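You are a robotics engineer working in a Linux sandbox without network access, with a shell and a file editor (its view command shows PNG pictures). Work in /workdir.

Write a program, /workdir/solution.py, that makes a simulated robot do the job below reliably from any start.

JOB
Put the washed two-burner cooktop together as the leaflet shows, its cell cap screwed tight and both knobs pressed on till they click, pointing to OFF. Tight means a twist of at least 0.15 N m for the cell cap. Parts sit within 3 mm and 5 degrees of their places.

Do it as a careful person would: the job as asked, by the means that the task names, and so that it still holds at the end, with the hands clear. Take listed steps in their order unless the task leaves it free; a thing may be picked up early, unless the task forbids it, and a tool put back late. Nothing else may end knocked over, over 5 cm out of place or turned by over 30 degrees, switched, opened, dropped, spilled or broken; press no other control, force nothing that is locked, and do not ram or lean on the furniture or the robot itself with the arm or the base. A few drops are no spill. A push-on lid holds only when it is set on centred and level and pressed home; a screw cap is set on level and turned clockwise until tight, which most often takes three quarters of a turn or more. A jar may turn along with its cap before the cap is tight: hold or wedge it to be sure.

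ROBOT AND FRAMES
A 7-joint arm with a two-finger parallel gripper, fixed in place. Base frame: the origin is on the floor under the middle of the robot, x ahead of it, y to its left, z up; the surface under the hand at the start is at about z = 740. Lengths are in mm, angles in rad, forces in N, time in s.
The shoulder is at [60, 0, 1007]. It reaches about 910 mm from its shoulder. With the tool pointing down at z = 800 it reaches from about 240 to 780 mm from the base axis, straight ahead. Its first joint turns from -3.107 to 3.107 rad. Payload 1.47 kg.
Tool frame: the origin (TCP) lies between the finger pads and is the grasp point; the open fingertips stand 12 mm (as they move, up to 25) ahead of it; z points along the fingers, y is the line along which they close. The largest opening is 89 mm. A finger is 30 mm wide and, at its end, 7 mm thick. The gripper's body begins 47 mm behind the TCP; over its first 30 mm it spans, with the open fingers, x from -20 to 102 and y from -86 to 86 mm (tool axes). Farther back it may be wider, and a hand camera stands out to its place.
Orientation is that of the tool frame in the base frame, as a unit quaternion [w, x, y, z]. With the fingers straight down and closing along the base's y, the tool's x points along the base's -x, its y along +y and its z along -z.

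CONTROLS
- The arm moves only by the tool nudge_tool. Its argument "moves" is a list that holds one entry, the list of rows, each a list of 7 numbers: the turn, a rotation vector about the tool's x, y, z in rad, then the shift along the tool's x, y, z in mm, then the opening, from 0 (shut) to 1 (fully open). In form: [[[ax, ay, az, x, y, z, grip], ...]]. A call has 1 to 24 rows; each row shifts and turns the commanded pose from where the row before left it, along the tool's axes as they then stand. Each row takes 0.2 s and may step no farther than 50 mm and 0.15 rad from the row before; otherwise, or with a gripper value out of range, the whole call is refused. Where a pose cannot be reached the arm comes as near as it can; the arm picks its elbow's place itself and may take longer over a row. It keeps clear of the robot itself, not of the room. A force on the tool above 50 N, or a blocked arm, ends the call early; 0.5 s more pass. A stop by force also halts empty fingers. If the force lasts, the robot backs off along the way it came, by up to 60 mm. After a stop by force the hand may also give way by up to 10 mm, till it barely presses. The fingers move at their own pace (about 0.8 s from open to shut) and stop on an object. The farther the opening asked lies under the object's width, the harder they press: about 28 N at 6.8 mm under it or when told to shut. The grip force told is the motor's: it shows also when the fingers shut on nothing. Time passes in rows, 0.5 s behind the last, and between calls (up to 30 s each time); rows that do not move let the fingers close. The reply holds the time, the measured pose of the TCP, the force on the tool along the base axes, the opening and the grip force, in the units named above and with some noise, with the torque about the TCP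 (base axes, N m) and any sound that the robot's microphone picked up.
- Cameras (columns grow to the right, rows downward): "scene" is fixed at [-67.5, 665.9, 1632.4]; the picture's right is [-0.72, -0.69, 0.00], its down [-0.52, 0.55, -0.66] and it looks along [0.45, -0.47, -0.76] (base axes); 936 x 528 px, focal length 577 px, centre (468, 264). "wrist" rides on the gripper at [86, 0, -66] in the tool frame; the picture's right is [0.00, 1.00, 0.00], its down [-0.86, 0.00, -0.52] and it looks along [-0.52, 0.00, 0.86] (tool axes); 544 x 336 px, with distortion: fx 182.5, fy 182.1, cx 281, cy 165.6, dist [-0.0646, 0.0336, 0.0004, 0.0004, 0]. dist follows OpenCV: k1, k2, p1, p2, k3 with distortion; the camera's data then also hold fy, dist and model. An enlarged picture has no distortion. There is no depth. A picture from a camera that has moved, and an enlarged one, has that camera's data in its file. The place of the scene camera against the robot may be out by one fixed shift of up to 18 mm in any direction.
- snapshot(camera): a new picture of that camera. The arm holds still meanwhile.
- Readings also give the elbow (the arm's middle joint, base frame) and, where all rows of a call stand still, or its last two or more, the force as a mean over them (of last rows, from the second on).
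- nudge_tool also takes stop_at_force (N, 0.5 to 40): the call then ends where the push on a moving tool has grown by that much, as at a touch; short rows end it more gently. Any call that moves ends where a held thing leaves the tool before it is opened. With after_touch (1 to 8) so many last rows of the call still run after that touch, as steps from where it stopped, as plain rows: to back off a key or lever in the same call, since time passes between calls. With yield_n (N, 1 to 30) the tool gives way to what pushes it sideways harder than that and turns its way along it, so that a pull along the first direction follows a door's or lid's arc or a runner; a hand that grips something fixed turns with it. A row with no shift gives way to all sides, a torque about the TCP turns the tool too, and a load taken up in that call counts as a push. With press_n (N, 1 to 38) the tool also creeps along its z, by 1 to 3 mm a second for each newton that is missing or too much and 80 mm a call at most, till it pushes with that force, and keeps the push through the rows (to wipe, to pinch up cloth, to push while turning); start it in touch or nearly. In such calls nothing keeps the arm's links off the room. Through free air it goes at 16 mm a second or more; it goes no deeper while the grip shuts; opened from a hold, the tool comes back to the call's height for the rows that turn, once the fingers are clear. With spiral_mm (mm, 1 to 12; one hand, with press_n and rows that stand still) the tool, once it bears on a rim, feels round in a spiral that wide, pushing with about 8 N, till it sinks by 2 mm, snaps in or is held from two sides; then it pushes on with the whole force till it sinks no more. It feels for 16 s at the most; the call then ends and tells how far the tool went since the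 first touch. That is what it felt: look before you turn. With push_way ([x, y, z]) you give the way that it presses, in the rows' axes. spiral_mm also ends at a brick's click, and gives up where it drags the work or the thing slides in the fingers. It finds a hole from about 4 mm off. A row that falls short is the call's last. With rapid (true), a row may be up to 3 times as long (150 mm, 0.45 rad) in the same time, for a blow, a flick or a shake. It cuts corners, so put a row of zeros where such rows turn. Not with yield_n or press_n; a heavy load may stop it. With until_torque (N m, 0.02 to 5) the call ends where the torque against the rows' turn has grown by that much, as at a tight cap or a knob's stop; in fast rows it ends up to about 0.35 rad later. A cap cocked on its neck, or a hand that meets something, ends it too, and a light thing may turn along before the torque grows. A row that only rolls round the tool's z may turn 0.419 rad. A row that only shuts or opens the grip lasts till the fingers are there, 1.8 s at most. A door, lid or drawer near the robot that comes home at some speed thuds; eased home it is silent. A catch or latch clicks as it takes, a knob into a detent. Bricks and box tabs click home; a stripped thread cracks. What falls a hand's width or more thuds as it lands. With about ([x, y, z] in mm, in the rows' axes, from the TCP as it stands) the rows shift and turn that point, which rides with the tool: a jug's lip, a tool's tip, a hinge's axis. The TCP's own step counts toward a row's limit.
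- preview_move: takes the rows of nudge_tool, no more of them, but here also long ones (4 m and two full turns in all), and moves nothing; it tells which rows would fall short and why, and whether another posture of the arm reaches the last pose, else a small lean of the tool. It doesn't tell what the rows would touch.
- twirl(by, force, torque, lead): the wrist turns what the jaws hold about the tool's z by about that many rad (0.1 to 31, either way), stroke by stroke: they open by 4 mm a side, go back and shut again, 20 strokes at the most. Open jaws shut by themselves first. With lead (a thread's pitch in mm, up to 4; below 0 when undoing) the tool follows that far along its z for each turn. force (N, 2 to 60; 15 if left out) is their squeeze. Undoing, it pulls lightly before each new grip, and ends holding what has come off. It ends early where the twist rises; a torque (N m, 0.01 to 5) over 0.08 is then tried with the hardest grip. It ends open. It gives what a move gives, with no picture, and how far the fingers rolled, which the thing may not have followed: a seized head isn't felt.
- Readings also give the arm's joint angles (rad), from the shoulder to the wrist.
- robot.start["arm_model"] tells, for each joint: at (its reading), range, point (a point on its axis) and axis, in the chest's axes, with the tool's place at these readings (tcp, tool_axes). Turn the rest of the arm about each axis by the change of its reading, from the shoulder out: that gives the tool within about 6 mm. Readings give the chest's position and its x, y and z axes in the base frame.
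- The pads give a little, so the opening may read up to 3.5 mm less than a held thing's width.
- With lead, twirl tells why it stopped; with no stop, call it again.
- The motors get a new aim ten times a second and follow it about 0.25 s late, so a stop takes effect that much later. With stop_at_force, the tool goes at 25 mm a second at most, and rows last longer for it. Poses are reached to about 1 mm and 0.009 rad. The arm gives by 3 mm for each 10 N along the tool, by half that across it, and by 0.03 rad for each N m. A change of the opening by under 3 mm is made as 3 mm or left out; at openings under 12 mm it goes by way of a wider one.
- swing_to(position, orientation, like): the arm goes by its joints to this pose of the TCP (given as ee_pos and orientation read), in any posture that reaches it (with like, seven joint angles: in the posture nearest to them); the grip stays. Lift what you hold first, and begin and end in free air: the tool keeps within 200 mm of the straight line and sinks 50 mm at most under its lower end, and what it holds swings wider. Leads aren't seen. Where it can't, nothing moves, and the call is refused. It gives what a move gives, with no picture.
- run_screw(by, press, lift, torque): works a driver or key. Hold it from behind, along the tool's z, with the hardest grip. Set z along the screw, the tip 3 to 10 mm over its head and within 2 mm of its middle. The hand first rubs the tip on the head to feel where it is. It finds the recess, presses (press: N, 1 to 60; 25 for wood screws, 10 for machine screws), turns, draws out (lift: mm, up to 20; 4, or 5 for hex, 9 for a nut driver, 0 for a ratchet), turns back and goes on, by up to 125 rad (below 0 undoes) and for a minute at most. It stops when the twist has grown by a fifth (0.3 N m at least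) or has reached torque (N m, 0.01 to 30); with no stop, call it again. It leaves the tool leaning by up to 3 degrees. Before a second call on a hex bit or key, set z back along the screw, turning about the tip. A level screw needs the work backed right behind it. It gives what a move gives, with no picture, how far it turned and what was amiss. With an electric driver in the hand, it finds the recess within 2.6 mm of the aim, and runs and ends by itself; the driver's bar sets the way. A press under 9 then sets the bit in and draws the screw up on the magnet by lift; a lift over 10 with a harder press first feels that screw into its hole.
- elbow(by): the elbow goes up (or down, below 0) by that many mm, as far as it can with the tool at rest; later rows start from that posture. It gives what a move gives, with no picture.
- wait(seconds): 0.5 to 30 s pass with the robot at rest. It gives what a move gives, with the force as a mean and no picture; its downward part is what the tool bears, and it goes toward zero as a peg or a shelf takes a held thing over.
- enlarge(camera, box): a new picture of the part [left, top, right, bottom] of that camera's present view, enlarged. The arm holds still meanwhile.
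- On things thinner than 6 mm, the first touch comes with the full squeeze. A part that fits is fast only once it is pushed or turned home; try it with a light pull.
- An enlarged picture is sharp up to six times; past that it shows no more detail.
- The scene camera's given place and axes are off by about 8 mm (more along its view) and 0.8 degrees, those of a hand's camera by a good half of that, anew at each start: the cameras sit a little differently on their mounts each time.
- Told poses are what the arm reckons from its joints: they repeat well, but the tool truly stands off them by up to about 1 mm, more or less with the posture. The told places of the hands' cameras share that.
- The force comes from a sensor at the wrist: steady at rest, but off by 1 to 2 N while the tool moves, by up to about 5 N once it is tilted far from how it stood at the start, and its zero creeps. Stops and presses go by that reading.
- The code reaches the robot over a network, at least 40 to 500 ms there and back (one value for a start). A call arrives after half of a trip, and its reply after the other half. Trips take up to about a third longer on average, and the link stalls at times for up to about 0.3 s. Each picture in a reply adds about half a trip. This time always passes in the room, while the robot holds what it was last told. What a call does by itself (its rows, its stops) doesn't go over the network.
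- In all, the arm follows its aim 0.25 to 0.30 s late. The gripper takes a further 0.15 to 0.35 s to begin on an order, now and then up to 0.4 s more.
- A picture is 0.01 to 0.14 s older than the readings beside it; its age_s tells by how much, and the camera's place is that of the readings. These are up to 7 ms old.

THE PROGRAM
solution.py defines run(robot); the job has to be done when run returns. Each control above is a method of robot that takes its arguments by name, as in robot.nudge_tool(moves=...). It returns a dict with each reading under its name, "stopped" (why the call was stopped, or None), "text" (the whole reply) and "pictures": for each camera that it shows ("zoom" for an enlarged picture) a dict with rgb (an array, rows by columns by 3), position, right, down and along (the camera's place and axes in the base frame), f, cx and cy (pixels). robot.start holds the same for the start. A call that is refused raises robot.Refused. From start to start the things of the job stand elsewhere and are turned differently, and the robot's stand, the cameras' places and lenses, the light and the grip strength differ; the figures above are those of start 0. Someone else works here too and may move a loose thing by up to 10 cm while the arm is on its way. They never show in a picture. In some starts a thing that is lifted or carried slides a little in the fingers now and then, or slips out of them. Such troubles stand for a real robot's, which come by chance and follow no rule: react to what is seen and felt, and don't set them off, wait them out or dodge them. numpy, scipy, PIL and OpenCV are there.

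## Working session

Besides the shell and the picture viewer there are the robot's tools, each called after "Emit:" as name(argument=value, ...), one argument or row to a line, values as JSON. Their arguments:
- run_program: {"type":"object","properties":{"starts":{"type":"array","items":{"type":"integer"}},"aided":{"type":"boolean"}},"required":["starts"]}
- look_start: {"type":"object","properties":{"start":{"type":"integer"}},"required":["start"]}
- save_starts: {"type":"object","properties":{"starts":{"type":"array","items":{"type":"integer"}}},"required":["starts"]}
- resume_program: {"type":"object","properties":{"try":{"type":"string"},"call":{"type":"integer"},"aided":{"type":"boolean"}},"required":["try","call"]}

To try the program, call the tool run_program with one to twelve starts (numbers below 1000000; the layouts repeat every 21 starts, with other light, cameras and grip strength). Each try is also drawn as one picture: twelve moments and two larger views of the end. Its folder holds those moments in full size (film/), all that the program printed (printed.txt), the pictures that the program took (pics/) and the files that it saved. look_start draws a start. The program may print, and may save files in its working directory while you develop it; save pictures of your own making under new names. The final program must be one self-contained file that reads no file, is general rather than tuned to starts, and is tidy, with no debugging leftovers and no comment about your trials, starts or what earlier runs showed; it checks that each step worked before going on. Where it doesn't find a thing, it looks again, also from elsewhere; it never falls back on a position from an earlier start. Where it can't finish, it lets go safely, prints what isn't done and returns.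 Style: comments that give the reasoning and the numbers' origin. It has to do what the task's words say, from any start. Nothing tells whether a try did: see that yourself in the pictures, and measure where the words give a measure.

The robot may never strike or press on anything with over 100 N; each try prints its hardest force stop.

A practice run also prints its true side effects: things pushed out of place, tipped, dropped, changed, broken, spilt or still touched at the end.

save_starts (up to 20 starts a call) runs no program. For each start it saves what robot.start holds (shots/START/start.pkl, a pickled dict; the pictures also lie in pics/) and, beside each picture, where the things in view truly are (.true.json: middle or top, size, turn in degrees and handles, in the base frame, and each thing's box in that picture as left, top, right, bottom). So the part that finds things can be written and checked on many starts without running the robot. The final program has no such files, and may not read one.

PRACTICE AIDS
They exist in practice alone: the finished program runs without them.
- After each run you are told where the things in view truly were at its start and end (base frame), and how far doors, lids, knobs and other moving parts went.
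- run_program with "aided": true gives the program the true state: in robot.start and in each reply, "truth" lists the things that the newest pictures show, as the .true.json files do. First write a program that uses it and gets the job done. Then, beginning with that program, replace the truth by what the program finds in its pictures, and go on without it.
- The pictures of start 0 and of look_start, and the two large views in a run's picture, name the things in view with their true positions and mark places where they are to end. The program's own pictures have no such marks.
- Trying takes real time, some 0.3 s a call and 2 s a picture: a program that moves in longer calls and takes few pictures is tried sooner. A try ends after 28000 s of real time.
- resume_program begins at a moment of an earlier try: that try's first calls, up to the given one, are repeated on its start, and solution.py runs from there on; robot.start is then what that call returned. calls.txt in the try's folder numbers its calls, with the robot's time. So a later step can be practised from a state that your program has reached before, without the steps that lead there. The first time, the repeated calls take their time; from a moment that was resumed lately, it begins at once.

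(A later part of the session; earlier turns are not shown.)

```bash
cd /workdir && ls && ls src dev && wc -l src/*.py && cat dev/build.sh && cat src/a_geom.py src/b_vision.py
```

```text
dev
pics
runs
shots
solution.py
src
src_v1
start0
dev:
base0.py
build.sh
cal1.py
caltest.py
caltest2.py
e1.py
e2.py
e3.py
e4.py
e5.py
e6.py
fitshape.py
layouts.py
loctest.py
mock.py
mont.py
o_survey.py
remeasure.py
score.py
story.py
straytest.py
sub.py
sum.py
t_debug.py
t_survey.py
t_topple.py
t_under.py
views.py
vis0.py

src:
a_geom.py
b_vision.py
c_arm.py
d_room.py
e_eyes.py
f_grasp.py
g_hand.py
h_job.py
  268 src/a_geom.py
  360 src/b_vision.py
  240 src/c_arm.py
  175 src/d_room.py
  267 src/e_eyes.py
  145 src/f_grasp.py
  207 src/g_hand.py
  226 src/h_job.py
 1888 total
#!/bin/bash
# build.sh [extra dev files appended]
cd /workdir; cat src/[a-z]_*.py "$@" > solution.py; python3 -c "import ast;ast.parse(open('/workdir/solution.py').read())"
"""Puts the two-burner cooktop together in the order of its leaflet.

Every part is found with the hand camera by laying a model of its edges over
enlarged pictures. The same fit tells how a part sits in the fingers and
whether it has ended on its seat. Lengths are in mm, angles in rad, and poses
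are 4 x 4 matrices in the base frame.
"""
import collections
import functools
import itertools

import cv2
import numpy as np
from scipy.linalg import eigvalsh
from scipy.optimize import least_squares
from scipy.spatial.transform import Rotation

X, Y, Z = np.eye(3)
TABLE_Z = 740.0                           # from the robot's description
SHOULDER = np.array([60.0, 0.0, 1007.0])  # likewise
MAX_OPENING = 88.8                        # as the open gripper reads


class Trouble(Exception):
    """A step did not work; the text says what was seen or felt."""


class Missing(Trouble):
    """A search of the whole table found nothing, so a further attempt is of no use."""


# ---------------------------------------------------------------- geometry

def turn(vector):
    return Rotation.from_rotvec(vector).as_matrix()


def turn_of(matrix):
    return Rotation.from_matrix(matrix).as_rotvec()


def frame(position=(0, 0, 0), axes=np.eye(3)):
    pose = np.eye(4)
    pose[:3, :3], pose[:3, 3] = axes, position
    return pose


def upright(position, yaw=0.0):
    return frame(position, turn(Z * yaw))


def shifted(pose, by):
    return frame(by) @ pose


def spun(pose, vector, about):
    axes = turn(vector)
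    return frame(about - axes @ about, axes) @ pose


def carry(pose, points):
    return points @ pose[:3, :3].T + pose[:3, 3]


def at(pose):
    return pose[:3, 3]


def yaw_of(pose):
    return np.arctan2(pose[1, 0] - pose[0, 1], pose[0, 0] + pose[1, 1])


def tilt_of(pose):
    return np.arccos(np.clip(pose[2, 2], -1, 1))


def apart(a, b):
    """Level distance between two poses."""
    return np.linalg.norm(at(a)[:2] - at(b)[:2])


def heading(angle):
    return np.array([np.cos(angle), np.sin(angle), 0.0])


def bearing(point):
    """The direction of a point from the arm's first axis."""
    return np.arctan2(point[1] - SHOULDER[1], point[0] - SHOULDER[0])


def wrap(angle, period=2 * np.pi):
    return (angle + period / 2) % period - period / 2


def pointing_down(yaw, lean=0.0):
    """Tool axes: x (the camera's side) along yaw, and the fingers leaning
    toward that side about the closing line, which so stays level."""
    return turn(Z * yaw) @ np.diag([1.0, -1.0, -1.0]) @ turn(Y * lean)


def grid(reach, step, axes=(X, Y)):
    """Shifts of up to reach along each of the axes."""
    line = np.arange(-int(reach / step), int(reach / step) + 1) * step
    return np.array(list(itertools.product(line, repeat=len(axes)))) @ np.array(axes)


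def crosses_box(points, eye, low, high):
    """Which of the sight lines from the points to the eye pass through a box."""
    way = eye - points
    way[np.abs(way) < 1e-9] = 1e-9
    a, b = (low - points) / way, (high - points) / way
    enter, leave = np.minimum(a, b).max(1), np.maximum(a, b).min(1)
    return (enter < leave) & (leave > 0) & (enter < 1)


# ------------------------------------------------------------------ shapes

BLACK, STEEL, YELLOW, BLUE = range(4)


class Shape:
    """A turned body, given by its (radius, height) outline, with upright plates on it.

    The origin is the middle of its foot. `rims` are the outline's corners that
    show as edges from above, `under` those that show only from the side or
    from below. A plate is (direction, half thickness, outline); `marks` are
    printed lines. `paint` gives its colours, each from a height upward.
    """
    CELL = 0.25  # mm; raster for the test of what the body hides

    def __init__(self, outline, paint, rims, under=(), plates=(), marks=(), period=None):
        self.outline = np.array(outline, float)
        self.plates = [(heading(a), half, np.array(o, float)) for a, half, o in plates]
        self.period = period  # the turn after which it looks the same; None if round
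        corners = np.vstack([self.outline] + [o for _, _, o in self.plates])
        self.radius, self.height = corners.max(0)
        self.middle = Z * self.height / 2
        self.spacing = self.radius / 16 + 0.3
        self.masks = [self._raster(o) for o in [self.outline] + [o for _, _, o in self.plates]]
        pieces = [self._circle(*self.outline[i]) for i in rims]
        pieces += [self._line(a, b) for a, b in marks]
        for way, half, o in self.plates:
            for side in (-half, half):
                face = o[:, :1] * way + o[:, 1:] * Z + side * np.cross(Z, way)
                pieces += [self._line(a, b) for a, b in zip(face, np.roll(face, -1, 0))]
            top = o[o[:, 1] == o[:, 1].max()]
            for middle in top[:, :1] * way + top[:, 1:] * Z:
                across = half * np.cross(Z, way)
                pieces.append(self._line(middle - across, middle + across))
        self.upper = np.vstack(pieces)
        self.all_round = np.vstack(pieces + [self._circle(*self.outline[i]) for i in under])
        sides = list(zip(self.outline, np.roll(self.outline, -1, 0)))
        self.walls = [(a, b) for a, b in sides if a[0] > 0 and b[1] > a[1] + 3]
        faces = np.vstack([self._face(a, b) for a, b in sides if np.linalg.norm(b - a) > 4 and a[0] + b[0] > 0])
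        self.faces, self.normals = faces[:, :3], faces[:, 3:]
        self.paint = np.array([paint[max(z for z in paint if z <= point[2])] for point in self.faces])
        # Points on its outside, one for each cube of a quarter of its radius.
        points = np.vstack([self.all_round] + [self._circle(r, z) for r, z in self.outline])[:, :3]
        cubes = np.round(points / [self.radius / 4, self.radius / 4, 1])
        self.skin = points[np.unique(cubes, axis=0, return_index=True)[1]]

    def _raster(self, outline):
        size = np.array([self.height + 2, 2 * self.radius + 2]) / self.CELL
        mask = np.zeros(size.astype(int), np.uint8)
        cv2.fillPoly(mask, [np.round((outline + [self.radius + 1, 1]) / self.CELL).astype(np.int32)], 1)
        return cv2.erode(mask, np.ones((3, 3), np.uint8)) > 0

    def _circle(self, radius, height):
        angle = np.linspace(0, 2 * np.pi, max(16, int(2 * np.pi * radius / self.spacing)), endpoint=False)
        c, s, zero = np.cos(angle), np.sin(angle), 0 * angle
        return np.c_[radius * c, radius * s, zero + height, -s, c, zero]

    def _face(self, a, b):
        """Points and outward normals on the face that one side of the outline sweeps."""
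        length = np.linalg.norm(b - a)
        shares = [0.5] if length < 10 else [0.25, 0.75]
        circles = np.vstack([self._circle(*(a + share * (b - a)))[::4] for share in shares])
        dr, dz = (b - a) / length
        return np.c_[circles[:, :3], dz * np.cross(circles[:, 3:], Z) - dr * Z]

    def _line(self, a, b):
        a, b = np.array(a, float), np.array(b, float)
        length = np.linalg.norm(b - a)
        n = max(1, int(length / self.spacing))
        share = (np.arange(n)[:, None] + 0.5) / n
        return np.c_[a + share * (b - a), np.tile((b - a) / length, (n, 1))]

    def _filled(self, mask, u, z):
        rows = np.clip(np.round((z + 1) / self.CELL).astype(int), 0, mask.shape[0] - 1)
        cols = np.clip(np.round((u + self.radius + 1) / self.CELL).astype(int), 0, mask.shape[1] - 1)
        return mask[rows, cols]

    def hides(self, points, eye):
        """Which points (own axes) the body hides from the eye."""
        way = eye - points
        way /= np.linalg.norm(way, axis=1, keepdims=True)
        steps = np.geomspace(8.5, 2.2 * self.radius + self.height, 36) - 8  # closest near the point
        q = points[:, None] + way[:, None] * steps[:, None]
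        solid = self._filled(self.masks[0], np.hypot(q[..., 0], q[..., 1]), q[..., 2])
        for (along, half, _), mask in zip(self.plates, self.masks[1:]):
            within = np.abs(q @ np.cross(Z, along)) < half - 0.2
            solid |= within & self._filled(mask, q @ along, q[..., 2])
        return solid.any(1)

    def edges(self, eye, every=1):
        """Points and tangents of the edges that an eye (own axes) sees, its walls' outlines included."""
        distance, side = np.hypot(eye[0], eye[1]), np.arctan2(eye[1], eye[0])
        pieces = [self.upper if eye[2] > 0.6 * distance else self.all_round]
        for a, b in self.walls:
            level_radius = a[0] + (b[0] - a[0]) / (b[1] - a[1]) * (eye[2] - a[1])  # of its cone, at the eye
            if distance > 1.2 * abs(level_radius):
                for sign in (-1, 1):
                    way = heading(side + sign * np.arccos(level_radius / distance))
                    pieces.append(self._line(a[0] * way + a[1] * Z, b[0] * way + b[1] * Z))
        edges = np.vstack(pieces)[::every]
        edges = edges[~self.hides(edges[:, :3], eye)]
        return edges[:, :3], edges[:, 3:]


# All outlines were measured on enlarged pictures, to about 0.2 mm.

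def cup_shape(r, stem):
    return Shape([(0, 0), (stem - 1.5, 0), (stem, 1.5), (stem, 16), (r, 20), (r, 32), (r - 3, 32),
                  (r - 4, 31), (r - 4, 25), (stem - 4.3, 25), (0, 25)],
                 {0: STEEL}, rims=[4, 5, 6, 7, 9], under=[1, 2, 3])


def ring_shape(r, bore):
    return Shape([(bore, 0), (r - 7.6, 0), (r - 6.4, 1.2), (r - 6.4, 6), (r, 6), (r, 16), (r - 1, 17),
                  (bore + 1, 17), (bore, 16)], {0: YELLOW}, rims=[4, 5, 6, 7, 8], under=[0, 1, 2, 3])


def cover_shape(r, spigot):
    return Shape([(0, 0), (spigot - 1.2, 0), (spigot, 1.2), (spigot, 6), (r, 6), (r, 13), (r / 2, 14.5), (0, 15)],
                 {0: BLACK}, rims=[4, 5], under=[1, 2, 3])


def socket_shape(bore):
    return Shape([(bore, 0), (21, 0), (21, 16), (19, 18), (bore + 1.6, 18), (bore, 16.4)],
                 {0: STEEL}, rims=[1, 2, 3, 4, 5])


PRONG = [(43, 66), (44, 60), (86, 53), (84, 14), (95.5, 10), (98, 52), (97, 66)]
POINTER = [(3, -1.7, 25.6), (16.1, -1.7, 25.6), (16.1, 1.7, 25.6), (3, 1.7, 25.6)]
SHAPES = {
    "cell": Shape([(0, 0), (13, 0), (13, 37), (13, 47), (12, 48), (3.5, 48), (3.5, 50), (0, 50)],
                  {0: BLUE, 37: YELLOW}, rims=[1, 2, 3, 4, 6]),
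    "cap": Shape([(19, 0), (21, 0), (21, 20), (19, 22), (0, 22), (0, 19), (17.5, 19), (17.5, 1.5)],
                 {0: BLACK}, rims=[1, 2, 3], under=[0, 6, 7]),
    "drip ring": Shape([(21.7, 0), (72, 0), (80, 16.3), (76.6, 16.3), (70, 1.5), (25, 1.5), (24.5, 8), (21.7, 8)],
                       {0: STEEL}, rims=[2, 3, 4, 6, 7], under=[0, 1]),
    "large cup": cup_shape(28, 15),
    "small cup": cup_shape(22, 11),
    "large ring": ring_shape(30, 16),
    "small ring": ring_shape(24, 10),
    "large cover": cover_shape(29, 15.6),
    "small cover": cover_shape(23, 9.6),
    "pot stand": Shape([(82, 0), (87, 0), (87, 14), (82, 14)], {0: BLACK}, rims=[0, 1, 2, 3],
                       plates=[(k * np.pi / 2, 2.5, PRONG) for k in range(4)], period=np.pi / 2),
    "knob": Shape([(0, 0), (19, 0.5), (19, 6.3), (17, 8.4), (0, 8.4)], {0: BLACK}, rims=[1, 2, 3],
                  plates=[(0, 7, [(-17, 8.4), (17, 8.4), (17, 24.3), (-17, 24.3)])], period=2 * np.pi,
                  marks=list(zip(POINTER, POINTER[1:] + POINTER[:1]))),
    "large socket": socket_shape(15.4),
    "small socket": socket_shape(11.4),
    "holder": Shape([(13.6, 0), (17.2, 0), (17.2, 8), (16.2, 9), (14.6, 9), (13.6, 8)],
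                    {0: BLACK}, rims=[1, 2, 3, 4, 5]),
    "spindle": Shape([(0, 0), (3, 0), (3, 11.8), (2, 14), (0, 14)], {0: YELLOW}, rims=[1, 2, 3]),
}


# ------------------------------------------------------------------ vision

def edge_field(log_image):
    """Edge direction per pixel, as (cos, sin) of its double angle, of length 0 to 1.

    Anything well over the picture's grain counts alike, so that neither the
    light nor a glare spot outweighs the faint edges of a black part.
    """
    gx = cv2.Sobel(log_image, cv2.CV_32F, 1, 0, scale=1 / 8)
    gy = cv2.Sobel(log_image, cv2.CV_32F, 0, 1, scale=1 / 8)
    xx, xy, yy = (gx * gx).sum(2), (gx * gy).sum(2), (gy * gy).sum(2)
    power = xx + yy
    grain = max(np.sqrt(np.median(power[power > 0])), 0.003)
    return np.dstack([xx - yy, 2 * xy]) / (power + (2 * grain) ** 2)[..., None], grain


def sample(image, uv):
    flat = uv.reshape(len(uv), -1, 2).astype(np.float32)
    values = cv2.remap(image, flat[..., 0], flat[..., 1], cv2.INTER_LINEAR, borderMode=cv2.BORDER_REPLICATE)
    return values.reshape(uv.shape[:-1] + image.shape[2:])


def agreement(field, uv, normals):
    """Per pixel, -1 to 1: is there an edge in the picture that has this normal?"""
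    double = np.c_[normals[:, 0] ** 2 - normals[:, 1] ** 2, 2 * normals[:, 0] * normals[:, 1]]
    return (sample(field, uv) * double).sum(-1)


def excess(colour, a, b):
    """By what share one channel outweighs another; such ratios hold in any light."""
    colour = np.asarray(colour, np.float32)
    return (colour[..., a] - colour[..., b]) / (colour[..., a] + colour[..., b] + 20)


def told_pose(picture):
    u, _, vt = np.linalg.svd(np.c_[picture["right"], picture["down"], picture["along"]])
    return frame(picture["position"], u @ vt)


class View:
    """An enlarged (so undistorted) picture, and the boxes that stand in its way."""

    def __init__(self, picture, blinds=()):
        self.rgb = picture["rgb"]
        self.size = np.array(self.rgb.shape[1::-1])
        self.focal = picture["f"]
        self.centre = np.array([picture["cx"], picture["cy"]]) - 0.5
        self.told = self.camera = told_pose(picture)
        self.blinds = list(blinds)
        self.log = cv2.GaussianBlur(np.log(self.rgb.astype(np.float32) + 60), (0, 0), 0.9)
        self.field, self.grain = edge_field(self.log)

    def project(self, points):
        local = (points - at(self.camera)) @ self.camera[:3, :3]
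        return self.centre + self.focal * local[..., :2] / np.maximum(local[..., 2:], 1.0)

    def on_level(self, uv, level):
        """Where the sight lines through pixels meet a level plane."""
        rays = np.concatenate([(uv - self.centre) / self.focal, 0 * uv[..., :1] + 1], -1) @ self.camera[:3, :3].T
        return at(self.camera) + rays * (level - self.camera[2, 3]) / np.minimum(rays[..., 2:], -0.2)
< truncated lines 392-426 >
...p(-0.5 * (steps / reach) ** 2)
        i, k = np.arange(len(points)), merit.argmax(1)
        a, b, c = before[i, k], middle[i, k], after[i, k]
        offset = steps[k] + np.clip(0.25 * (a - c) / np.minimum(a - 2 * b + c, -1e-9), -0.5, 0.5)
        return offset, (merit.max(1) > 0) * b ** 2 / (b ** 2 + (5 * self.grain) ** 2)

    def colour(self, points):
        free = self.sees(points)
        return np.median(sample(self.rgb, self.project(points[free])), 0) if free.any() else None

    def paints(self):
        """Per pixel: could it be BLACK, STEEL, YELLOW, BLUE? The green top is none of them."""
        rgb = cv2.GaussianBlur(self.rgb.astype(np.float32), (0, 0), 1.0)
        blue = excess(rgb, 2, 1) > 0.06
        yellow = (excess(rgb, 0, 2) > 0.25) & (excess(rgb, 0, 1) < 0.25)
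        plain = ~blue & ~yellow & (np.abs(excess(rgb, 1, 0) + 0.05) < 0.09)
        brightness = rgb.sum(2) / np.percentile(rgb.sum(2), 70)
        black = (plain & (brightness < 0.7)) | (~blue & ~yellow & (brightness < 0.4))  # it mirrors the top a little
        return np.dstack([black, plain & (brightness > 0.35), yellow, blue]).astype(np.float32)

    def painted(self, shape, pose, shifts=np.zeros((1, 3))):
        """For each shift, the share of a shape's faces in view that show its colours."""
        eye = carry(np.linalg.inv(pose), at(self.camera))
        facing = ((eye - shape.faces) * shape.normals).sum(1) > 0.4 * np.linalg.norm(eye - shape.middle)
        shown = facing & ~shape.hides(shape.faces, eye) & self.sees(carry(pose, shape.faces))
        if not shown.any():
            return np.zeros(len(shifts))
        paints = sample(self.paints, self.project(carry(pose, shape.faces[shown]) + shifts[:, None]))
        return paints[:, np.arange(shown.sum()), shape.paint[shown]].mean(1)


class Fit:
    """A shape laid over views: how well its edges agree (0 to 1), on the whole and in the
    direction where they agree least, over how many mm, and what share of them is in view."""

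    def __init__(self, views, shape, pose, above=-1.0):
        self.pose = pose
        self.match, self.weakest, self.length, self.seen = np.mean([self.judge(v, shape, above) for v in views], 0)

    def judge(self, view, shape, above):
        points, normals, seen = view.edges(shape, self.pose, above)
        if len(points) < 12:
            return 0.0, 0.0, 0.0, seen
        slack = np.hypot(0.6, 0.25 * view.scale(at(self.pose)))  # pixels: blur, and the model's error
        offset, weight = view.nearest_edges(points, normals, 1.5 * slack)
        found = agreement(view.field, view.project(points) + normals * offset[:, None], normals)
        found = np.maximum(found, 0) * (weight > 0) * np.exp(-0.5 * (offset / slack) ** 2)
        weakest = eigvalsh(normals.T * found @ normals, normals.T @ normals + np.eye(2))[0]
        return found.mean(), weakest, len(points) * shape.spacing, seen

    @property
    def evidence(self):
        """A wrong shape of a like size still gets about a third of its outline to agree."""
        return max(self.match - 0.35, 0.02 * self.match) * self.length


def search(view, shape, poses, shifts, blur, above=-1.0, most=1, by_paint=False):
    """The best few of the poses under the best of the shifts; edges may be off by blur mm."""
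    field = cv2.GaussianBlur(view.field, (0, 0), max(0.5, blur * view.scale(at(poses[0]))))
    peaks = []
    for pose in poses:
        points, normals, _ = view.edges(shape, pose, above, every=1 + len(shape.upper) // 250)
        if len(points) >= 12:
            # Few edges agree by chance more easily than many, hence the root.
            scores = agreement(field, view.project(points + shifts[:, None]), normals).sum(1) / np.sqrt(len(points))
            if by_paint:
                scores *= view.painted(shape, pose, shifts) ** 2
            for _ in range(1 + most // len(poses)):
                best = scores.argmax()
                peaks.append((scores[best], shifted(pose, shifts[best])))
                scores[np.linalg.norm(shifts - shifts[best], axis=1) < 3 * blur] = -np.inf
    return [pose for _, pose in sorted(peaks, key=lambda peak: -peak[0])[:most]] or poses[:1]


def refine(views, shape, pose, slides, spins=(), above=-1.0, reach=1.5):
    """Gauss-Newton fit of the shape's edges, which are at first sought within reach mm.
    It is free to slide along and spin about the given axes."""
    slides, spins = np.reshape(slides, (-1, 3)), np.reshape(spins, (-1, 3)) / shape.radius
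    for near in [reach, 0.7 * reach, 1.0, 0.6, 0.35, 0.25, 0.25]:
        middle, terms = carry(pose, shape.middle), []
        for view in views:
            points, normals, _ = view.edges(shape, pose, above)
            if len(points) >= 12:
                pixels = max(near * view.scale(middle), 1.5)
                offset, weight = view.nearest_edges(points, normals, pixels)
                ways, uv = [*slides, *(np.cross(axis, points - middle) for axis in spins)], view.project(points)
                slopes = [((view.project(points + 0.1 * way) - uv) * normals).sum(1) * 10 for way in ways]
                terms.append(np.column_stack([offset, weight, 0 * offset + 0.4 * pixels, *slopes]))
        if not terms:
            break
        terms = np.vstack(terms)
        (offset, weight, spread), slopes = terms[:, :3].T, terms[:, 3:]
        step = np.zeros(slopes.shape[1])
        for _ in range(4):
            weighted = slopes.T * weight / (1 + ((offset - slopes @ step) / spread) ** 2)
            step = np.linalg.solve(weighted @ slopes + 0.3 * np.eye(len(step)), weighted @ offset)
        pose = shifted(spun(pose, step[len(slides):] @ spins, middle), step[:len(slides)] @ slides)
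    return Fit(views, shape, pose, above)


def best_of(fits):
    return max(fits, key=lambda fit: fit.match)


def pointer_contrast(view, pose):
    """How many times brighter a knob's fin is where the white pointer should be than at its other end."""
    stripe = np.array([(x, 0, 25.5) for x in range(4, 15, 2)])
    ahead, behind = (view.colour(carry(pose, stripe * [sign, 1, 1])) for sign in (1, -1))
    return 1.0 if ahead is None or behind is None else (ahead.sum() + 30) / (behind.sum() + 30)


def fit_resting(view, kind, pose, reach, any_yaw=False, give=2.0, above=-1.0):
    """Fits a thing that rests within reach mm of a pose, tilted just so, within give mm of its height."""
    shape = SHAPES[kind]
    step = max(0.7, reach / 12, 0.8 / view.scale(at(pose)))
    spins = [Z] if shape.period or abs(pose[2, 2]) < 0.95 else []

    def turned(span, count):
        yaws = np.linspace(-span, span, count) if spins else [0]
        return [spun(pose, Z * yaw, carry(pose, shape.middle)) for yaw in yaws]

    if spins and any_yaw:
        span = min(shape.period, np.pi) / 2
        blur = max(step, shape.radius * span / 24)
        pose = search(view, shape, turned(span, 25), grid(reach, blur), 0.7 * blur, above)[0]
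        reach = 2 * blur
    # Circles within circles agree in part at several places, so a few of those are followed up.
    starts = search(view, shape, turned(3 * step / shape.radius, 5), grid(reach, step), 0.7 * step, above,
                    most=4 if give else 1)
    fits = []
    for start in starts + [pose] * bool(give):
        if kind == "knob" and tilt_of(pose) < 0.5 and pointer_contrast(view, start) < 1:
            start = start @ upright((0, 0, 0), np.pi)  # its outline is the same both ways round
        fits.append(refine([view], shape, start, (X, Y), spins, above, 2 * step))
        if give:
            fits.append(refine([view], shape, fits[-1].pose, (X, Y, Z), spins, above, 2 * step))
    return best_of(fit for fit in fits if abs(fit.pose[2, 3] - pose[2, 3]) <= give + 0.01)


def attitudes(kind):
    """Orientations that cover every way up, about 0.25 rad apart; the large rings cannot stand on edge."""
    shape = SHAPES[kind]
    large = shape.radius > 50
    step = 0.17 if large else 0.25
    rolls = np.arange(0, min(shape.period, np.pi) - 0.01, np.pi / (16 if large else 8)) if shape.period else [0]
    return [turn(heading(side) * tilt) @ turn(Z * roll)
            for tilt in (np.arange(0, 1.3, step) if large else np.linspace(0, np.pi, 13))
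            for side in np.linspace(0, 2 * np.pi, 1 + int(2 * np.pi * np.sin(tilt) / step), endpoint=False)
            for roll in rolls]


def fit_tumbled(views, kind, point, reach):
    """Fits a thing that lies any way up, its middle within reach mm of the first view's sight
    line through a point. A second view tells how far along that line, and tilts from their mirror images."""
    shape, first = SHAPES[kind], views[0]
    step = shape.radius / 20 + 1.5

    def free_fit(seen_in, start, spins=(X, Y, Z)):
        fit = refine(seen_in, shape, start, (X, Y, Z), spins, reach=1.3 * step)
        # Seen edge-on, a disc agrees with any straight line, but neither across it nor in its colour.
        paint = np.mean([view.painted(shape, fit.pose) for view in seen_in])
        fit.match = min(fit.match, fit.weakest + 0.12) * min(1.0, paint / 0.6)
        fit.length *= paint ** 2
        if len(seen_in) > 1 and carry(fit.pose, shape.skin)[:, 2].min() < TABLE_Z - 5:
            fit.match = 0.0
        return fit

    poses = [frame(point - axes @ shape.middle, axes) for axes in attitudes(kind)]
    shifts = grid(reach, step, first.camera[:3, :2].T)
    fits = [free_fit([first], start) for band in np.array_split(poses, 5)  # the best few of each range of tilts
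            for start in search(first, shape, list(band), shifts, 0.7 * step, most=6, by_paint=True)]
    for axes in (np.eye(3), turn(X * np.pi)):  # most often it stands on its foot or its head
        standing = fit_resting(first, kind, frame(point - axes @ shape.middle, axes), reach, any_yaw=True, give=0)
        fits.append(free_fit([first], standing.pose))
    if kind == "knob":  # its attitudes leave open at which end the pointer is
        fits += [free_fit([first], fit.pose @ upright((0, 0, 0), np.pi)) for fit in fits]
    if len(views) > 1:
        starts, fits = [fit.pose for fit in sorted(fits, key=lambda fit: -fit.evidence)[:12]], []
        for start in starts:
            ray = carry(start, shape.middle) - at(first.camera)
            shifts = grid(60, 1.5, [ray / np.linalg.norm(ray)])
            fits.append(free_fit(views, search(views[1], shape, [start], shifts, 1.5, by_paint=True)[0]))
    fit = max(fits, key=lambda fit: fit.evidence)
    if tilt_of(fit.pose) < 0.3:  # a slight tilt counts only if it fits clearly better than none
        level = fit_resting(first, kind, upright(at(fit.pose), yaw_of(fit.pose)), 3, any_yaw=True, give=0)
        level = free_fit(views, level.pose, [Z] if shape.period else [])
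        if level.match > fit.match - 0.05:
            return level
    return fit


# The circles (radius, height) by which each thing is first picked out from above.
CIRCLES = {
    "cell": [(13, 47)], "cap": [(21, 20)], "knob": [(19, 6)],
    "drip ring": [(80, 16)], "pot stand": [(87, 14), (82, 14)],
    "large cup": [(28, 32)], "small cup": [(22, 32)],
    "large ring": [(29.5, 16.5), (16.5, 16.5)], "small ring": [(23.5, 16.5), (10.5, 16.5)],
    "large cover": [(29, 13)], "small cover": [(23, 13)],
    "large socket": [(15.4, 16.4)], "small socket": [(11.4, 16.4)], "holder": [(17.2, 8)],
}


def right_colours(view, kind, pose):
    """Tells like outlines apart by the colour of their tops."""
    def on_circle(radius, height):
        return view.colour(carry(pose, np.array([radius * heading(a) + height * Z for a in np.arange(24) * np.pi / 12])))

    shape = SHAPES[kind]
    family = kind if kind in ("drip ring", "pot stand") else kind.split()[-1]
    radius, height = {"cell": (8, 48), "ring": (shape.radius - 7, 17), "cup": (shape.radius - 1.5, 32),
                      "drip ring": (45, 2), "pot stand": (84.5, 14)}.get(family, (shape.radius / 2, shape.height))
    top = on_circle(radius, height)
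    if top is None:
        return False
    if family in ("cell", "ring"):
        return excess(top, 0, 2) > 0.2
    if excess(top, 0, 2) > 0.3 or excess(top, 1, 0) > 0.06:
        return False
    if family == "cup":  # a dark jet in the middle of a bright bowl
        jet = on_circle(3, 25)
        return jet is None or top.sum() > 1.3 * jet.sum()
    return True


def on_table(view, kind, pose):
    """The green top shows round the thing; so it doesn't round what is printed on the leaflet."""
    around = carry(pose, np.array([(SHAPES[kind].radius + 9) * heading(a) for a in np.arange(24) * np.pi / 12]))
    around = around[view.sees(around)]
    return len(around) > 0 and (excess(sample(view.rgb, view.project(around)), 1, 0) > 0.03).mean() > 0.3


def spot(view, kinds, level, most=3, least=0.4):
    """Things of these kinds that stand on a level surface anywhere in a view, as (kind, Fit)."""
    eye = at(view.camera)
    ground = view.on_level(np.array([[0.0, 0], [1, 0], [0, 1], [1, 1]]) * view.size, level)[:, :2]
    low, high = np.maximum(ground.min(0), eye[:2] - 600), np.minimum(ground.max(0), eye[:2] + 600)
    pitch = max(0.7, (high - low).max() / 700)
    xs, ys = np.meshgrid(np.arange(low[0], high[0], pitch), np.arange(low[1], high[1], pitch))
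    uv = view.project(np.dstack([xs, ys, 0 * xs + level]))
    field = edge_field(sample(view.log, uv))[0] * ((uv > 2) & (uv < view.size - 3)).all(2)[..., None]
    found = []
    for kind in kinds:
        # Drawn on the surface, a raised circle is still one, scaled about the point under the camera.
        grow = (eye[2] - level) / (eye[2] - level - CIRCLES[kind][0][1])
        radii = [radius * grow / pitch for radius, _ in CIRCLES[kind]]
        half = int(max(radii)) + 4
        u, v = np.meshgrid(np.arange(-half, half + 1.0), np.arange(-half, half + 1.0))
        ring = sum(np.exp(-0.5 * (np.hypot(u, v) - radius) ** 2) for radius in radii)
        ring /= ring.sum() * (u * u + v * v + 1e-9)
        score = cv2.filter2D(field[..., 0], -1, ring * (u * u - v * v), borderType=cv2.BORDER_CONSTANT)
        score += cv2.filter2D(field[..., 1], -1, ring * 2 * u * v, borderType=cv2.BORDER_CONSTANT)
        for _ in range(most):
            row, col = np.unravel_index(score.argmax(), score.shape)
            if score[row, col] < 0.25:
                break
            cv2.circle(score, (int(col), int(row)), int(15 / pitch), 0, -1)
            middle = eye[:2] + (np.array([xs[row, col], ys[row, col]]) - eye[:2]) / grow
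            pose = frame([*middle, level])
            if right_colours(view, kind, pose) and (kind in FIXTURES or on_table(view, kind, pose)):
                fit = fit_resting(view, kind, pose, 3.0, any_yaw=True, give=0)
                if fit.match > least and fit.seen > 0.5 and (kind != "knob" or pointer_contrast(view, fit.pose) > 1.3):
                    found.append((kind, fit))
    return found
```

```bash
cd /workdir && sed -n 40,105p src/b_vision.py; cat src/c_arm.py
```

```text
class View:
    """An enlarged (so undistorted) picture, and the boxes that stand in its way."""

    def __init__(self, picture, blinds=()):
        self.rgb = picture["rgb"]
        self.size = np.array(self.rgb.shape[1::-1])
        self.focal = picture["f"]
        self.centre = np.array([picture["cx"], picture["cy"]]) - 0.5
        self.told = self.camera = told_pose(picture)
        self.blinds = list(blinds)
        self.log = cv2.GaussianBlur(np.log(self.rgb.astype(np.float32) + 60), (0, 0), 0.9)
        self.field, self.grain = edge_field(self.log)

    def project(self, points):
        local = (points - at(self.camera)) @ self.camera[:3, :3]
        return self.centre + self.focal * local[..., :2] / np.maximum(local[..., 2:], 1.0)

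    def on_level(self, uv, level):
        """Where the sight lines through pixels meet a level plane."""
        rays = np.concatenate([(uv - self.centre) / self.focal, 0 * uv[..., :1] + 1], -1) @ self.camera[:3, :3].T
        return at(self.camera) + rays * (level - self.camera[2, 3]) / np.minimum(rays[..., 2:], -0.2)

    def scale(self, point):
        """Pixels per mm at a point."""
        return self.focal / max((point - at(self.camera)) @ self.camera[:3, 2], 1.0)

    def sees(self, points):
        uv = self.project(points)
        free = ((uv > 2) & (uv < self.size - 3)).all(1)
        for pose, low, high in self.blinds:
            back = np.linalg.inv(pose)
            free &= ~crosses_box(carry(back, points), carry(back, at(self.camera)), low, high)
        return free

    def edges(self, shape, pose, above=-1.0, every=1):
        """The shape's edge points in view, their normals in the picture, and their share of all."""
        points, tangents = shape.edges(carry(np.linalg.inv(pose), at(self.camera)), every)
        high = points[:, 2] > above
        points, tangents = carry(pose, points[high]), tangents[high] @ pose[:3, :3].T
        free = self.sees(points)
        points, tangents = points[free], tangents[free]
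        along = self.project(points + 0.1 * tangents) - self.project(points)
        along /= np.linalg.norm(along, axis=1, keepdims=True) + 1e-9
        return points, along[:, ::-1] * [1, -1], free.sum() / max(len(free), 1)

    def nearest_edges(self, points, normals, reach):
        """Pixels from each point to the picture's edge along its normal, and a weight for each."""
        steps = np.arange(-np.ceil(reach) - 1, np.ceil(reach) + 1.1, 0.5)
        line = self.project(points)[:, None] + normals[:, None] * steps[:, None]
        along = normals[:, None, ::-1] * [1, -1]
        values = sum(sample(self.log, line + k * along) for k in (-1.5, 0, 1.5)) / 3
        slope = np.linalg.norm(values[:, 2:] - values[:, :-2], axis=2)
        before, middle, after = slope[:, :-2], slope[:, 1:-1], slope[:, 2:]
        steps = steps[2:-2]
        merit = (middle >= before) * (middle > after) * middle / (middle + 8 * self.grain)
        merit *= np.exp(-0.5 * (steps / reach) ** 2)
        i, k = np.arange(len(points)), merit.argmax(1)
        a, b, c = before[i, k], middle[i, k], after[i, k]
        offset = steps[k] + np.clip(0.25 * (a - c) / np.minimum(a - 2 * b + c, -1e-9), -0.5, 0.5)
        return offset, (merit.max(1) > 0) * b ** 2 / (b ** 2 + (5 * self.grain) ** 2)

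    def colour(self, points):
        free = self.sees(points)
        return np.median(sample(self.rgb, self.project(points[free])), 0) if free.any() else None


# --------------------------------------------------------------------- arm

def fingertip(width):
    """How far the tips stand ahead of the TCP: 12 mm when open, up to 25 on their 55 mm links."""
    return np.sqrt(55.0 ** 2 - (35.5 - (MAX_OPENING - width) / 2) ** 2) - 30.0


def finger_boxes(width):
    """Pads and their links in the tool frame, as (low, high) corners."""
    boxes = []
    for low, high in (((-15, 0, -25), (15, 13, fingertip(width))), ((-19, -2, -75), (19, 42, -20))):
        for side in (1, -1):
            corners = (np.array([low, high]) + Y * width / 2) * [1, side, 1]
            boxes.append((corners.min(0), corners.max(0)))
    return boxes


# Points on the outside of the gripper's body, the camera, a box on the body's back, and the flange (tool frame).
HOUSING = np.array([(x, y, -45) for x in (-22, 0, 22) for y in np.linspace(-86, 86, 11)]
                   + [(x, y, -45) for x in (42, 62, 82, 102) for y in (-25, -8, 8, 25)]
                   + [(115, y, -75) for y in (-25, -8, 8, 25)]
                   + [(-62, y, z) for y in (-18, 0, 18) for z in (-85, -105, -127)]
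                   + [55 * heading(a) - z * Z for a in np.arange(8) * np.pi / 4 for z in (110, 160, 210)])


@functools.lru_cache
def hand_points(width):
    """Points on the outside of the fingers and the housing."""
    fingers = [(x, side * (width / 2 + y), z) for side in (1, -1) for x in np.linspace(-15, 15, 5)
               for y, z in ((0, fingertip(width)), (7, fingertip(width)), (13, -5), (28, -25), (42, -45))]
    return np.vstack([fingers, HOUSING])


def wrist_centre(pose):
    """By the arm model, the wrist lies 247 mm behind the TCP and 76 mm off the tool's axis."""
    z = pose[:3, 2]
    flange = at(pose) - 247 * z
    outward = heading(bearing(flange))
    offset = outward - (outward @ z) * z
    return flange - 76 * offset / np.linalg.norm(offset)


def swept(poses, points):
    """The points (tool frame) and the underside of the wrist at each of the poses."""
    underside = 68 * np.array([-Z] + [0.8 * heading(a) - 0.6 * Z for a in np.arange(6) * np.pi / 3])
    return np.array([np.vstack([carry(pose, points), wrist_centre(pose) + underside]) for pose in poses])


def lean_of(tool):
    return np.pi - tilt_of(tool)


def backed(tool, by=70.0):
    return tool @ frame(-by * Z)


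def polar(pose):
    """A tool pose as the arm sees it: bearing, radius, height, lean (2) and the last joint's roll."""
    side = bearing(at(pose))
    axes = turn(-Z * side) @ pose[:3, :3]
    hinge = np.cross(-Z, axes[:, 2])
    lean = hinge * np.arccos(np.clip(-axes[2, 2], -1, 1)) / max(np.linalg.norm(hinge), 1e-9)
    x = turn(-lean) @ axes[:, 0]
    radius = np.linalg.norm((at(pose) - SHOULDER)[:2])
    return np.array([side, radius, pose[2, 3], lean[0], lean[1], np.arctan2(x[1], x[0])])


def from_polar(side, radius, height, lean_x, lean_y, roll):
    position = SHOULDER * [1, 1, 0] + radius * heading(side) + height * Z
    return frame(position, turn(Z * side) @ turn([lean_x, lean_y, 0]) @ pointing_down(roll))


def within_reach(pose):
    """The wrist gets at most 649 mm from the shoulder; the last joint turns by 3.05 rad either way."""
    return 125 < np.linalg.norm(wrist_centre(pose) - SHOULDER) < 641 and abs(polar(pose)[5]) < 2.9


def pulled_in(pose):
    """The pose, brought toward the middle of the arm's reach as far as it has to be."""
    side, radius = polar(pose)[:2]
    for step in range(0, 200, 5):
        nearer = shifted(pose, heading(side) * step * np.sign(450 - radius))
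        if within_reach(nearer):
            return nearer
    return pose


class Arm:
    """Moves the tool to poses of the base frame and takes calibrated pictures."""

    def __init__(self, robot):
        self.robot = robot
        self.opening = 1.0
        self.lens = robot.start["pictures"]["wrist"]
        self.aim = None
        self.clicks = 0
        self.note(robot.start)
        self.mount = np.linalg.inv(self.pose) @ told_pose(self.lens)
        self.camera_shift = np.zeros(3)  # of the told camera places against the told tool places
        self.camera_error = np.eye(4)    # of the camera on its mount

    def note(self, reply, aim=None):
        """Takes in a reply. Rows go on from the last aim, unless the arm was kept from it.
        Each stop leaves that aim uncertain by a millimetre, so it is drawn a little toward the readings."""
        w, x, y, z = reply["orientation"]
        self.pose = frame(reply["ee_pos"], Rotation.from_quat([x, y, z, w]).as_matrix())
        self.width = reply["gripper_width"]
        self.force = np.array(reply["force"])
        self.reply = reply
        self.clicks += any(line.startswith("heard") and ("snap" in line or "click" in line)
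                           for line in reply["text"].splitlines())
        self.aim = self.pose
        if aim is not None and not reply["stopped"] and np.linalg.norm(at(aim) - at(self.pose)) < 3.5:
            miss = np.linalg.inv(aim) @ self.pose
            self.aim = aim @ frame(0.25 * at(miss), turn(0.25 * turn_of(miss[:3, :3])))
        return reply

    def rows(self, poses):
        steps = [np.linalg.inv(a) @ b for a, b in zip([self.aim] + poses, poses)]
        return [[*map(float, turn_of(s[:3, :3])), *map(float, at(s)), self.opening] for s in steps]

    def follow(self, poses, in_free_air=False, **options):
        """Runs through the poses; False if the arm was stopped or left behind on the way.

        On long ways the arm lets its elbow sag sideways, fastest while the hand leans,
        till the forearm could touch the cooktop. So in free air it is raised again and again.
        """
        while poses:
            count = 8 if in_free_air and max(map(lean_of, poses[:24])) > 0.6 else 24
            part, poses = poses[:count], poses[count:]
            if self.note(self.robot.nudge_tool(moves=[self.rows(part)], **options), part[-1])["stopped"]:
                return False
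            if np.linalg.norm(at(part[-1]) - at(self.pose)) > 25:
                return False
            if in_free_air and self.note(self.robot.elbow(by=300), self.aim)["stopped"]:
                return False
            if poses:  # the aim has changed a little, which must not make the next row too long
                poses = self.path(self.aim, poses[0], 44) + poses[1:]
        return True

    @staticmethod
    def path(start, goal, pace, swing=0.14):
        """Poses on an arc round the arm's axis, which keeps clear of its column and
        never winds the last joint through its gap. It starts and ends gently."""
        a, b = polar(start), polar(goal)
        change = np.abs(b - a)
        length = np.linalg.norm([change[0] * max(a[1], b[1]), change[1], change[2]])
        poses = [from_polar(*(a + share * (b - a))) for share in np.linspace(0, 1, 9)]
        angle = 8 * max(np.linalg.norm(turn_of(p[:3, :3].T @ q[:3, :3])) for p, q in zip(poses, poses[1:]))
        n = int(np.ceil(max(length / pace, angle / swing, 1)))
        speeds = np.r_[0.3, 0.7, np.ones(n - 2), 0.7, 0.3] if n > 2 else np.ones(n)
        poses = []
        for share in np.cumsum(speeds) / speeds.sum():
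            pose = from_polar(*(a + share * (b - a)))
            if length < 100:
                pose[:3, 3] = at(start) + share * (at(goal) - at(start))
            poses.append(pose)
        return poses

    def move(self, goal, pace=40.0, **options):
        return self.follow(self.path(self.aim, goal, pace), **options)

    def settle(self, goal, within):
        """The joints stop up to 1.5 mm off their aim; this takes out what the readings show of it."""
        for _ in range(3):
            miss = at(goal) - at(self.pose)
            if np.linalg.norm(miss * [1, 1, 0.5]) < within:
                break
            way = self.path(self.aim, frame(at(self.aim) + 0.8 * miss, goal[:3, :3]), 5)
            if not self.follow(way + way[-1:], stop_at_force=8):
                break

    def route(self, goal, height):
        """Three legs: up to a height, across, and down to the goal."""
        first, last = (pulled_in(shifted(pose, Z * (height - pose[2, 3]))) if pose[2, 3] < height - 1 else pose
                       for pose in (self.aim, goal))
        stops = [self.aim, first, last, goal]
        return [pose for a, b in zip(stops, stops[1:]) if a is not b for pose in self.path(a, b, 40)]

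    def can_follow(self, way, ends):
        keep = np.unique(np.linspace(0, len(way) - 1, 20).round().astype(int))
        try:
            reply = self.robot.preview_move(moves=[self.rows([way[i] for i in keep] + ends)])
        except self.robot.Refused:
            return False
        return "would fall short" not in reply["text"]

    def grip(self, width):
        self.opening = float(np.clip(width / MAX_OPENING, 0, 1))
        self.follow([self.aim])

    def rest(self, seconds=0.5):
        return self.note(self.robot.wait(seconds=seconds), self.aim)

    def unwind(self, pose):
        """Swings to a pose in free air with the elbow straight up, the posture that reaches most."""
        x, y, z, w = Rotation.from_matrix(pose[:3, :3]).as_quat()
        like = [float(bearing(at(pose))), -0.2, 0.0, 2.1, 0.0, 1.3, float(-polar(pose)[5])]
        try:
            self.note(self.robot.swing_to(position=at(pose).tolist(), orientation=[w, x, y, z], like=like), pose)
        except self.robot.Refused:
            self.move(pose)

    def set_mount(self, views):
        """Splits the told camera places into a mount on the tool and a fixed shift."""
        system = np.vstack([np.c_[view.reading[:3, :3], np.eye(3)] for view in views])
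        places = np.concatenate([at(view.told) - at(view.reading) for view in views])
        place, self.camera_shift = np.split(np.linalg.lstsq(system, places, rcond=None)[0], 2)
        axes = Rotation.from_matrix([view.reading[:3, :3].T @ view.told[:3, :3] for view in views]).mean()
        self.mount = frame(place, axes.as_matrix())

    def calibrated(self, told):
        return shifted(told, -self.camera_shift) @ self.camera_error

    def look(self, points):
        """An enlarged picture that takes in the points, or None if they are out of view."""
        local = carry(np.linalg.inv(self.pose @ self.mount @ self.camera_error), np.array(points))
        flat = local[:, :2] / np.maximum(local[:, 2:], 0.3 * np.linalg.norm(local, axis=1, keepdims=True))
        square = np.minimum((flat ** 2).sum(1, keepdims=True), 2.5)
        k1, k2 = self.lens["dist"][:2]
        uv = flat * (1 + k1 * square + k2 * square ** 2) * self.lens["f"] + [self.lens["cx"], self.lens["cy"]]
        size = np.array(self.lens["rgb"].shape[1::-1])
        low, high = np.clip(uv.min(0), 0, size), np.clip(uv.max(0), 0, size)
        if (high - low).min() < 4:
            return None
        half = size / 2 * max(((high - low) / size).max(), 1 / 6)  # no more detail past six times
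        middle = np.clip((low + high) / 2, half, size - half)
        box = [int(round(v)) for v in (*(middle - half), *(middle + half))]
        picture = self.robot.enlarge(camera="wrist", box=box)["pictures"]["zoom"]
        view = View(picture, [(self.pose, low, high) for low, high in finger_boxes(self.width)])
        view.camera = self.calibrated(view.told)
        view.reading = self.pose
        view.tool = shifted(view.told, -self.camera_shift) @ np.linalg.inv(self.mount)
        return view

    def look_at(self, pose, radius, height):
        rim = [radius * heading(a) + z * Z for a in np.arange(8) * np.pi / 4 for z in (0, height)]
        return self.look(carry(pose, np.array(rim)))
```

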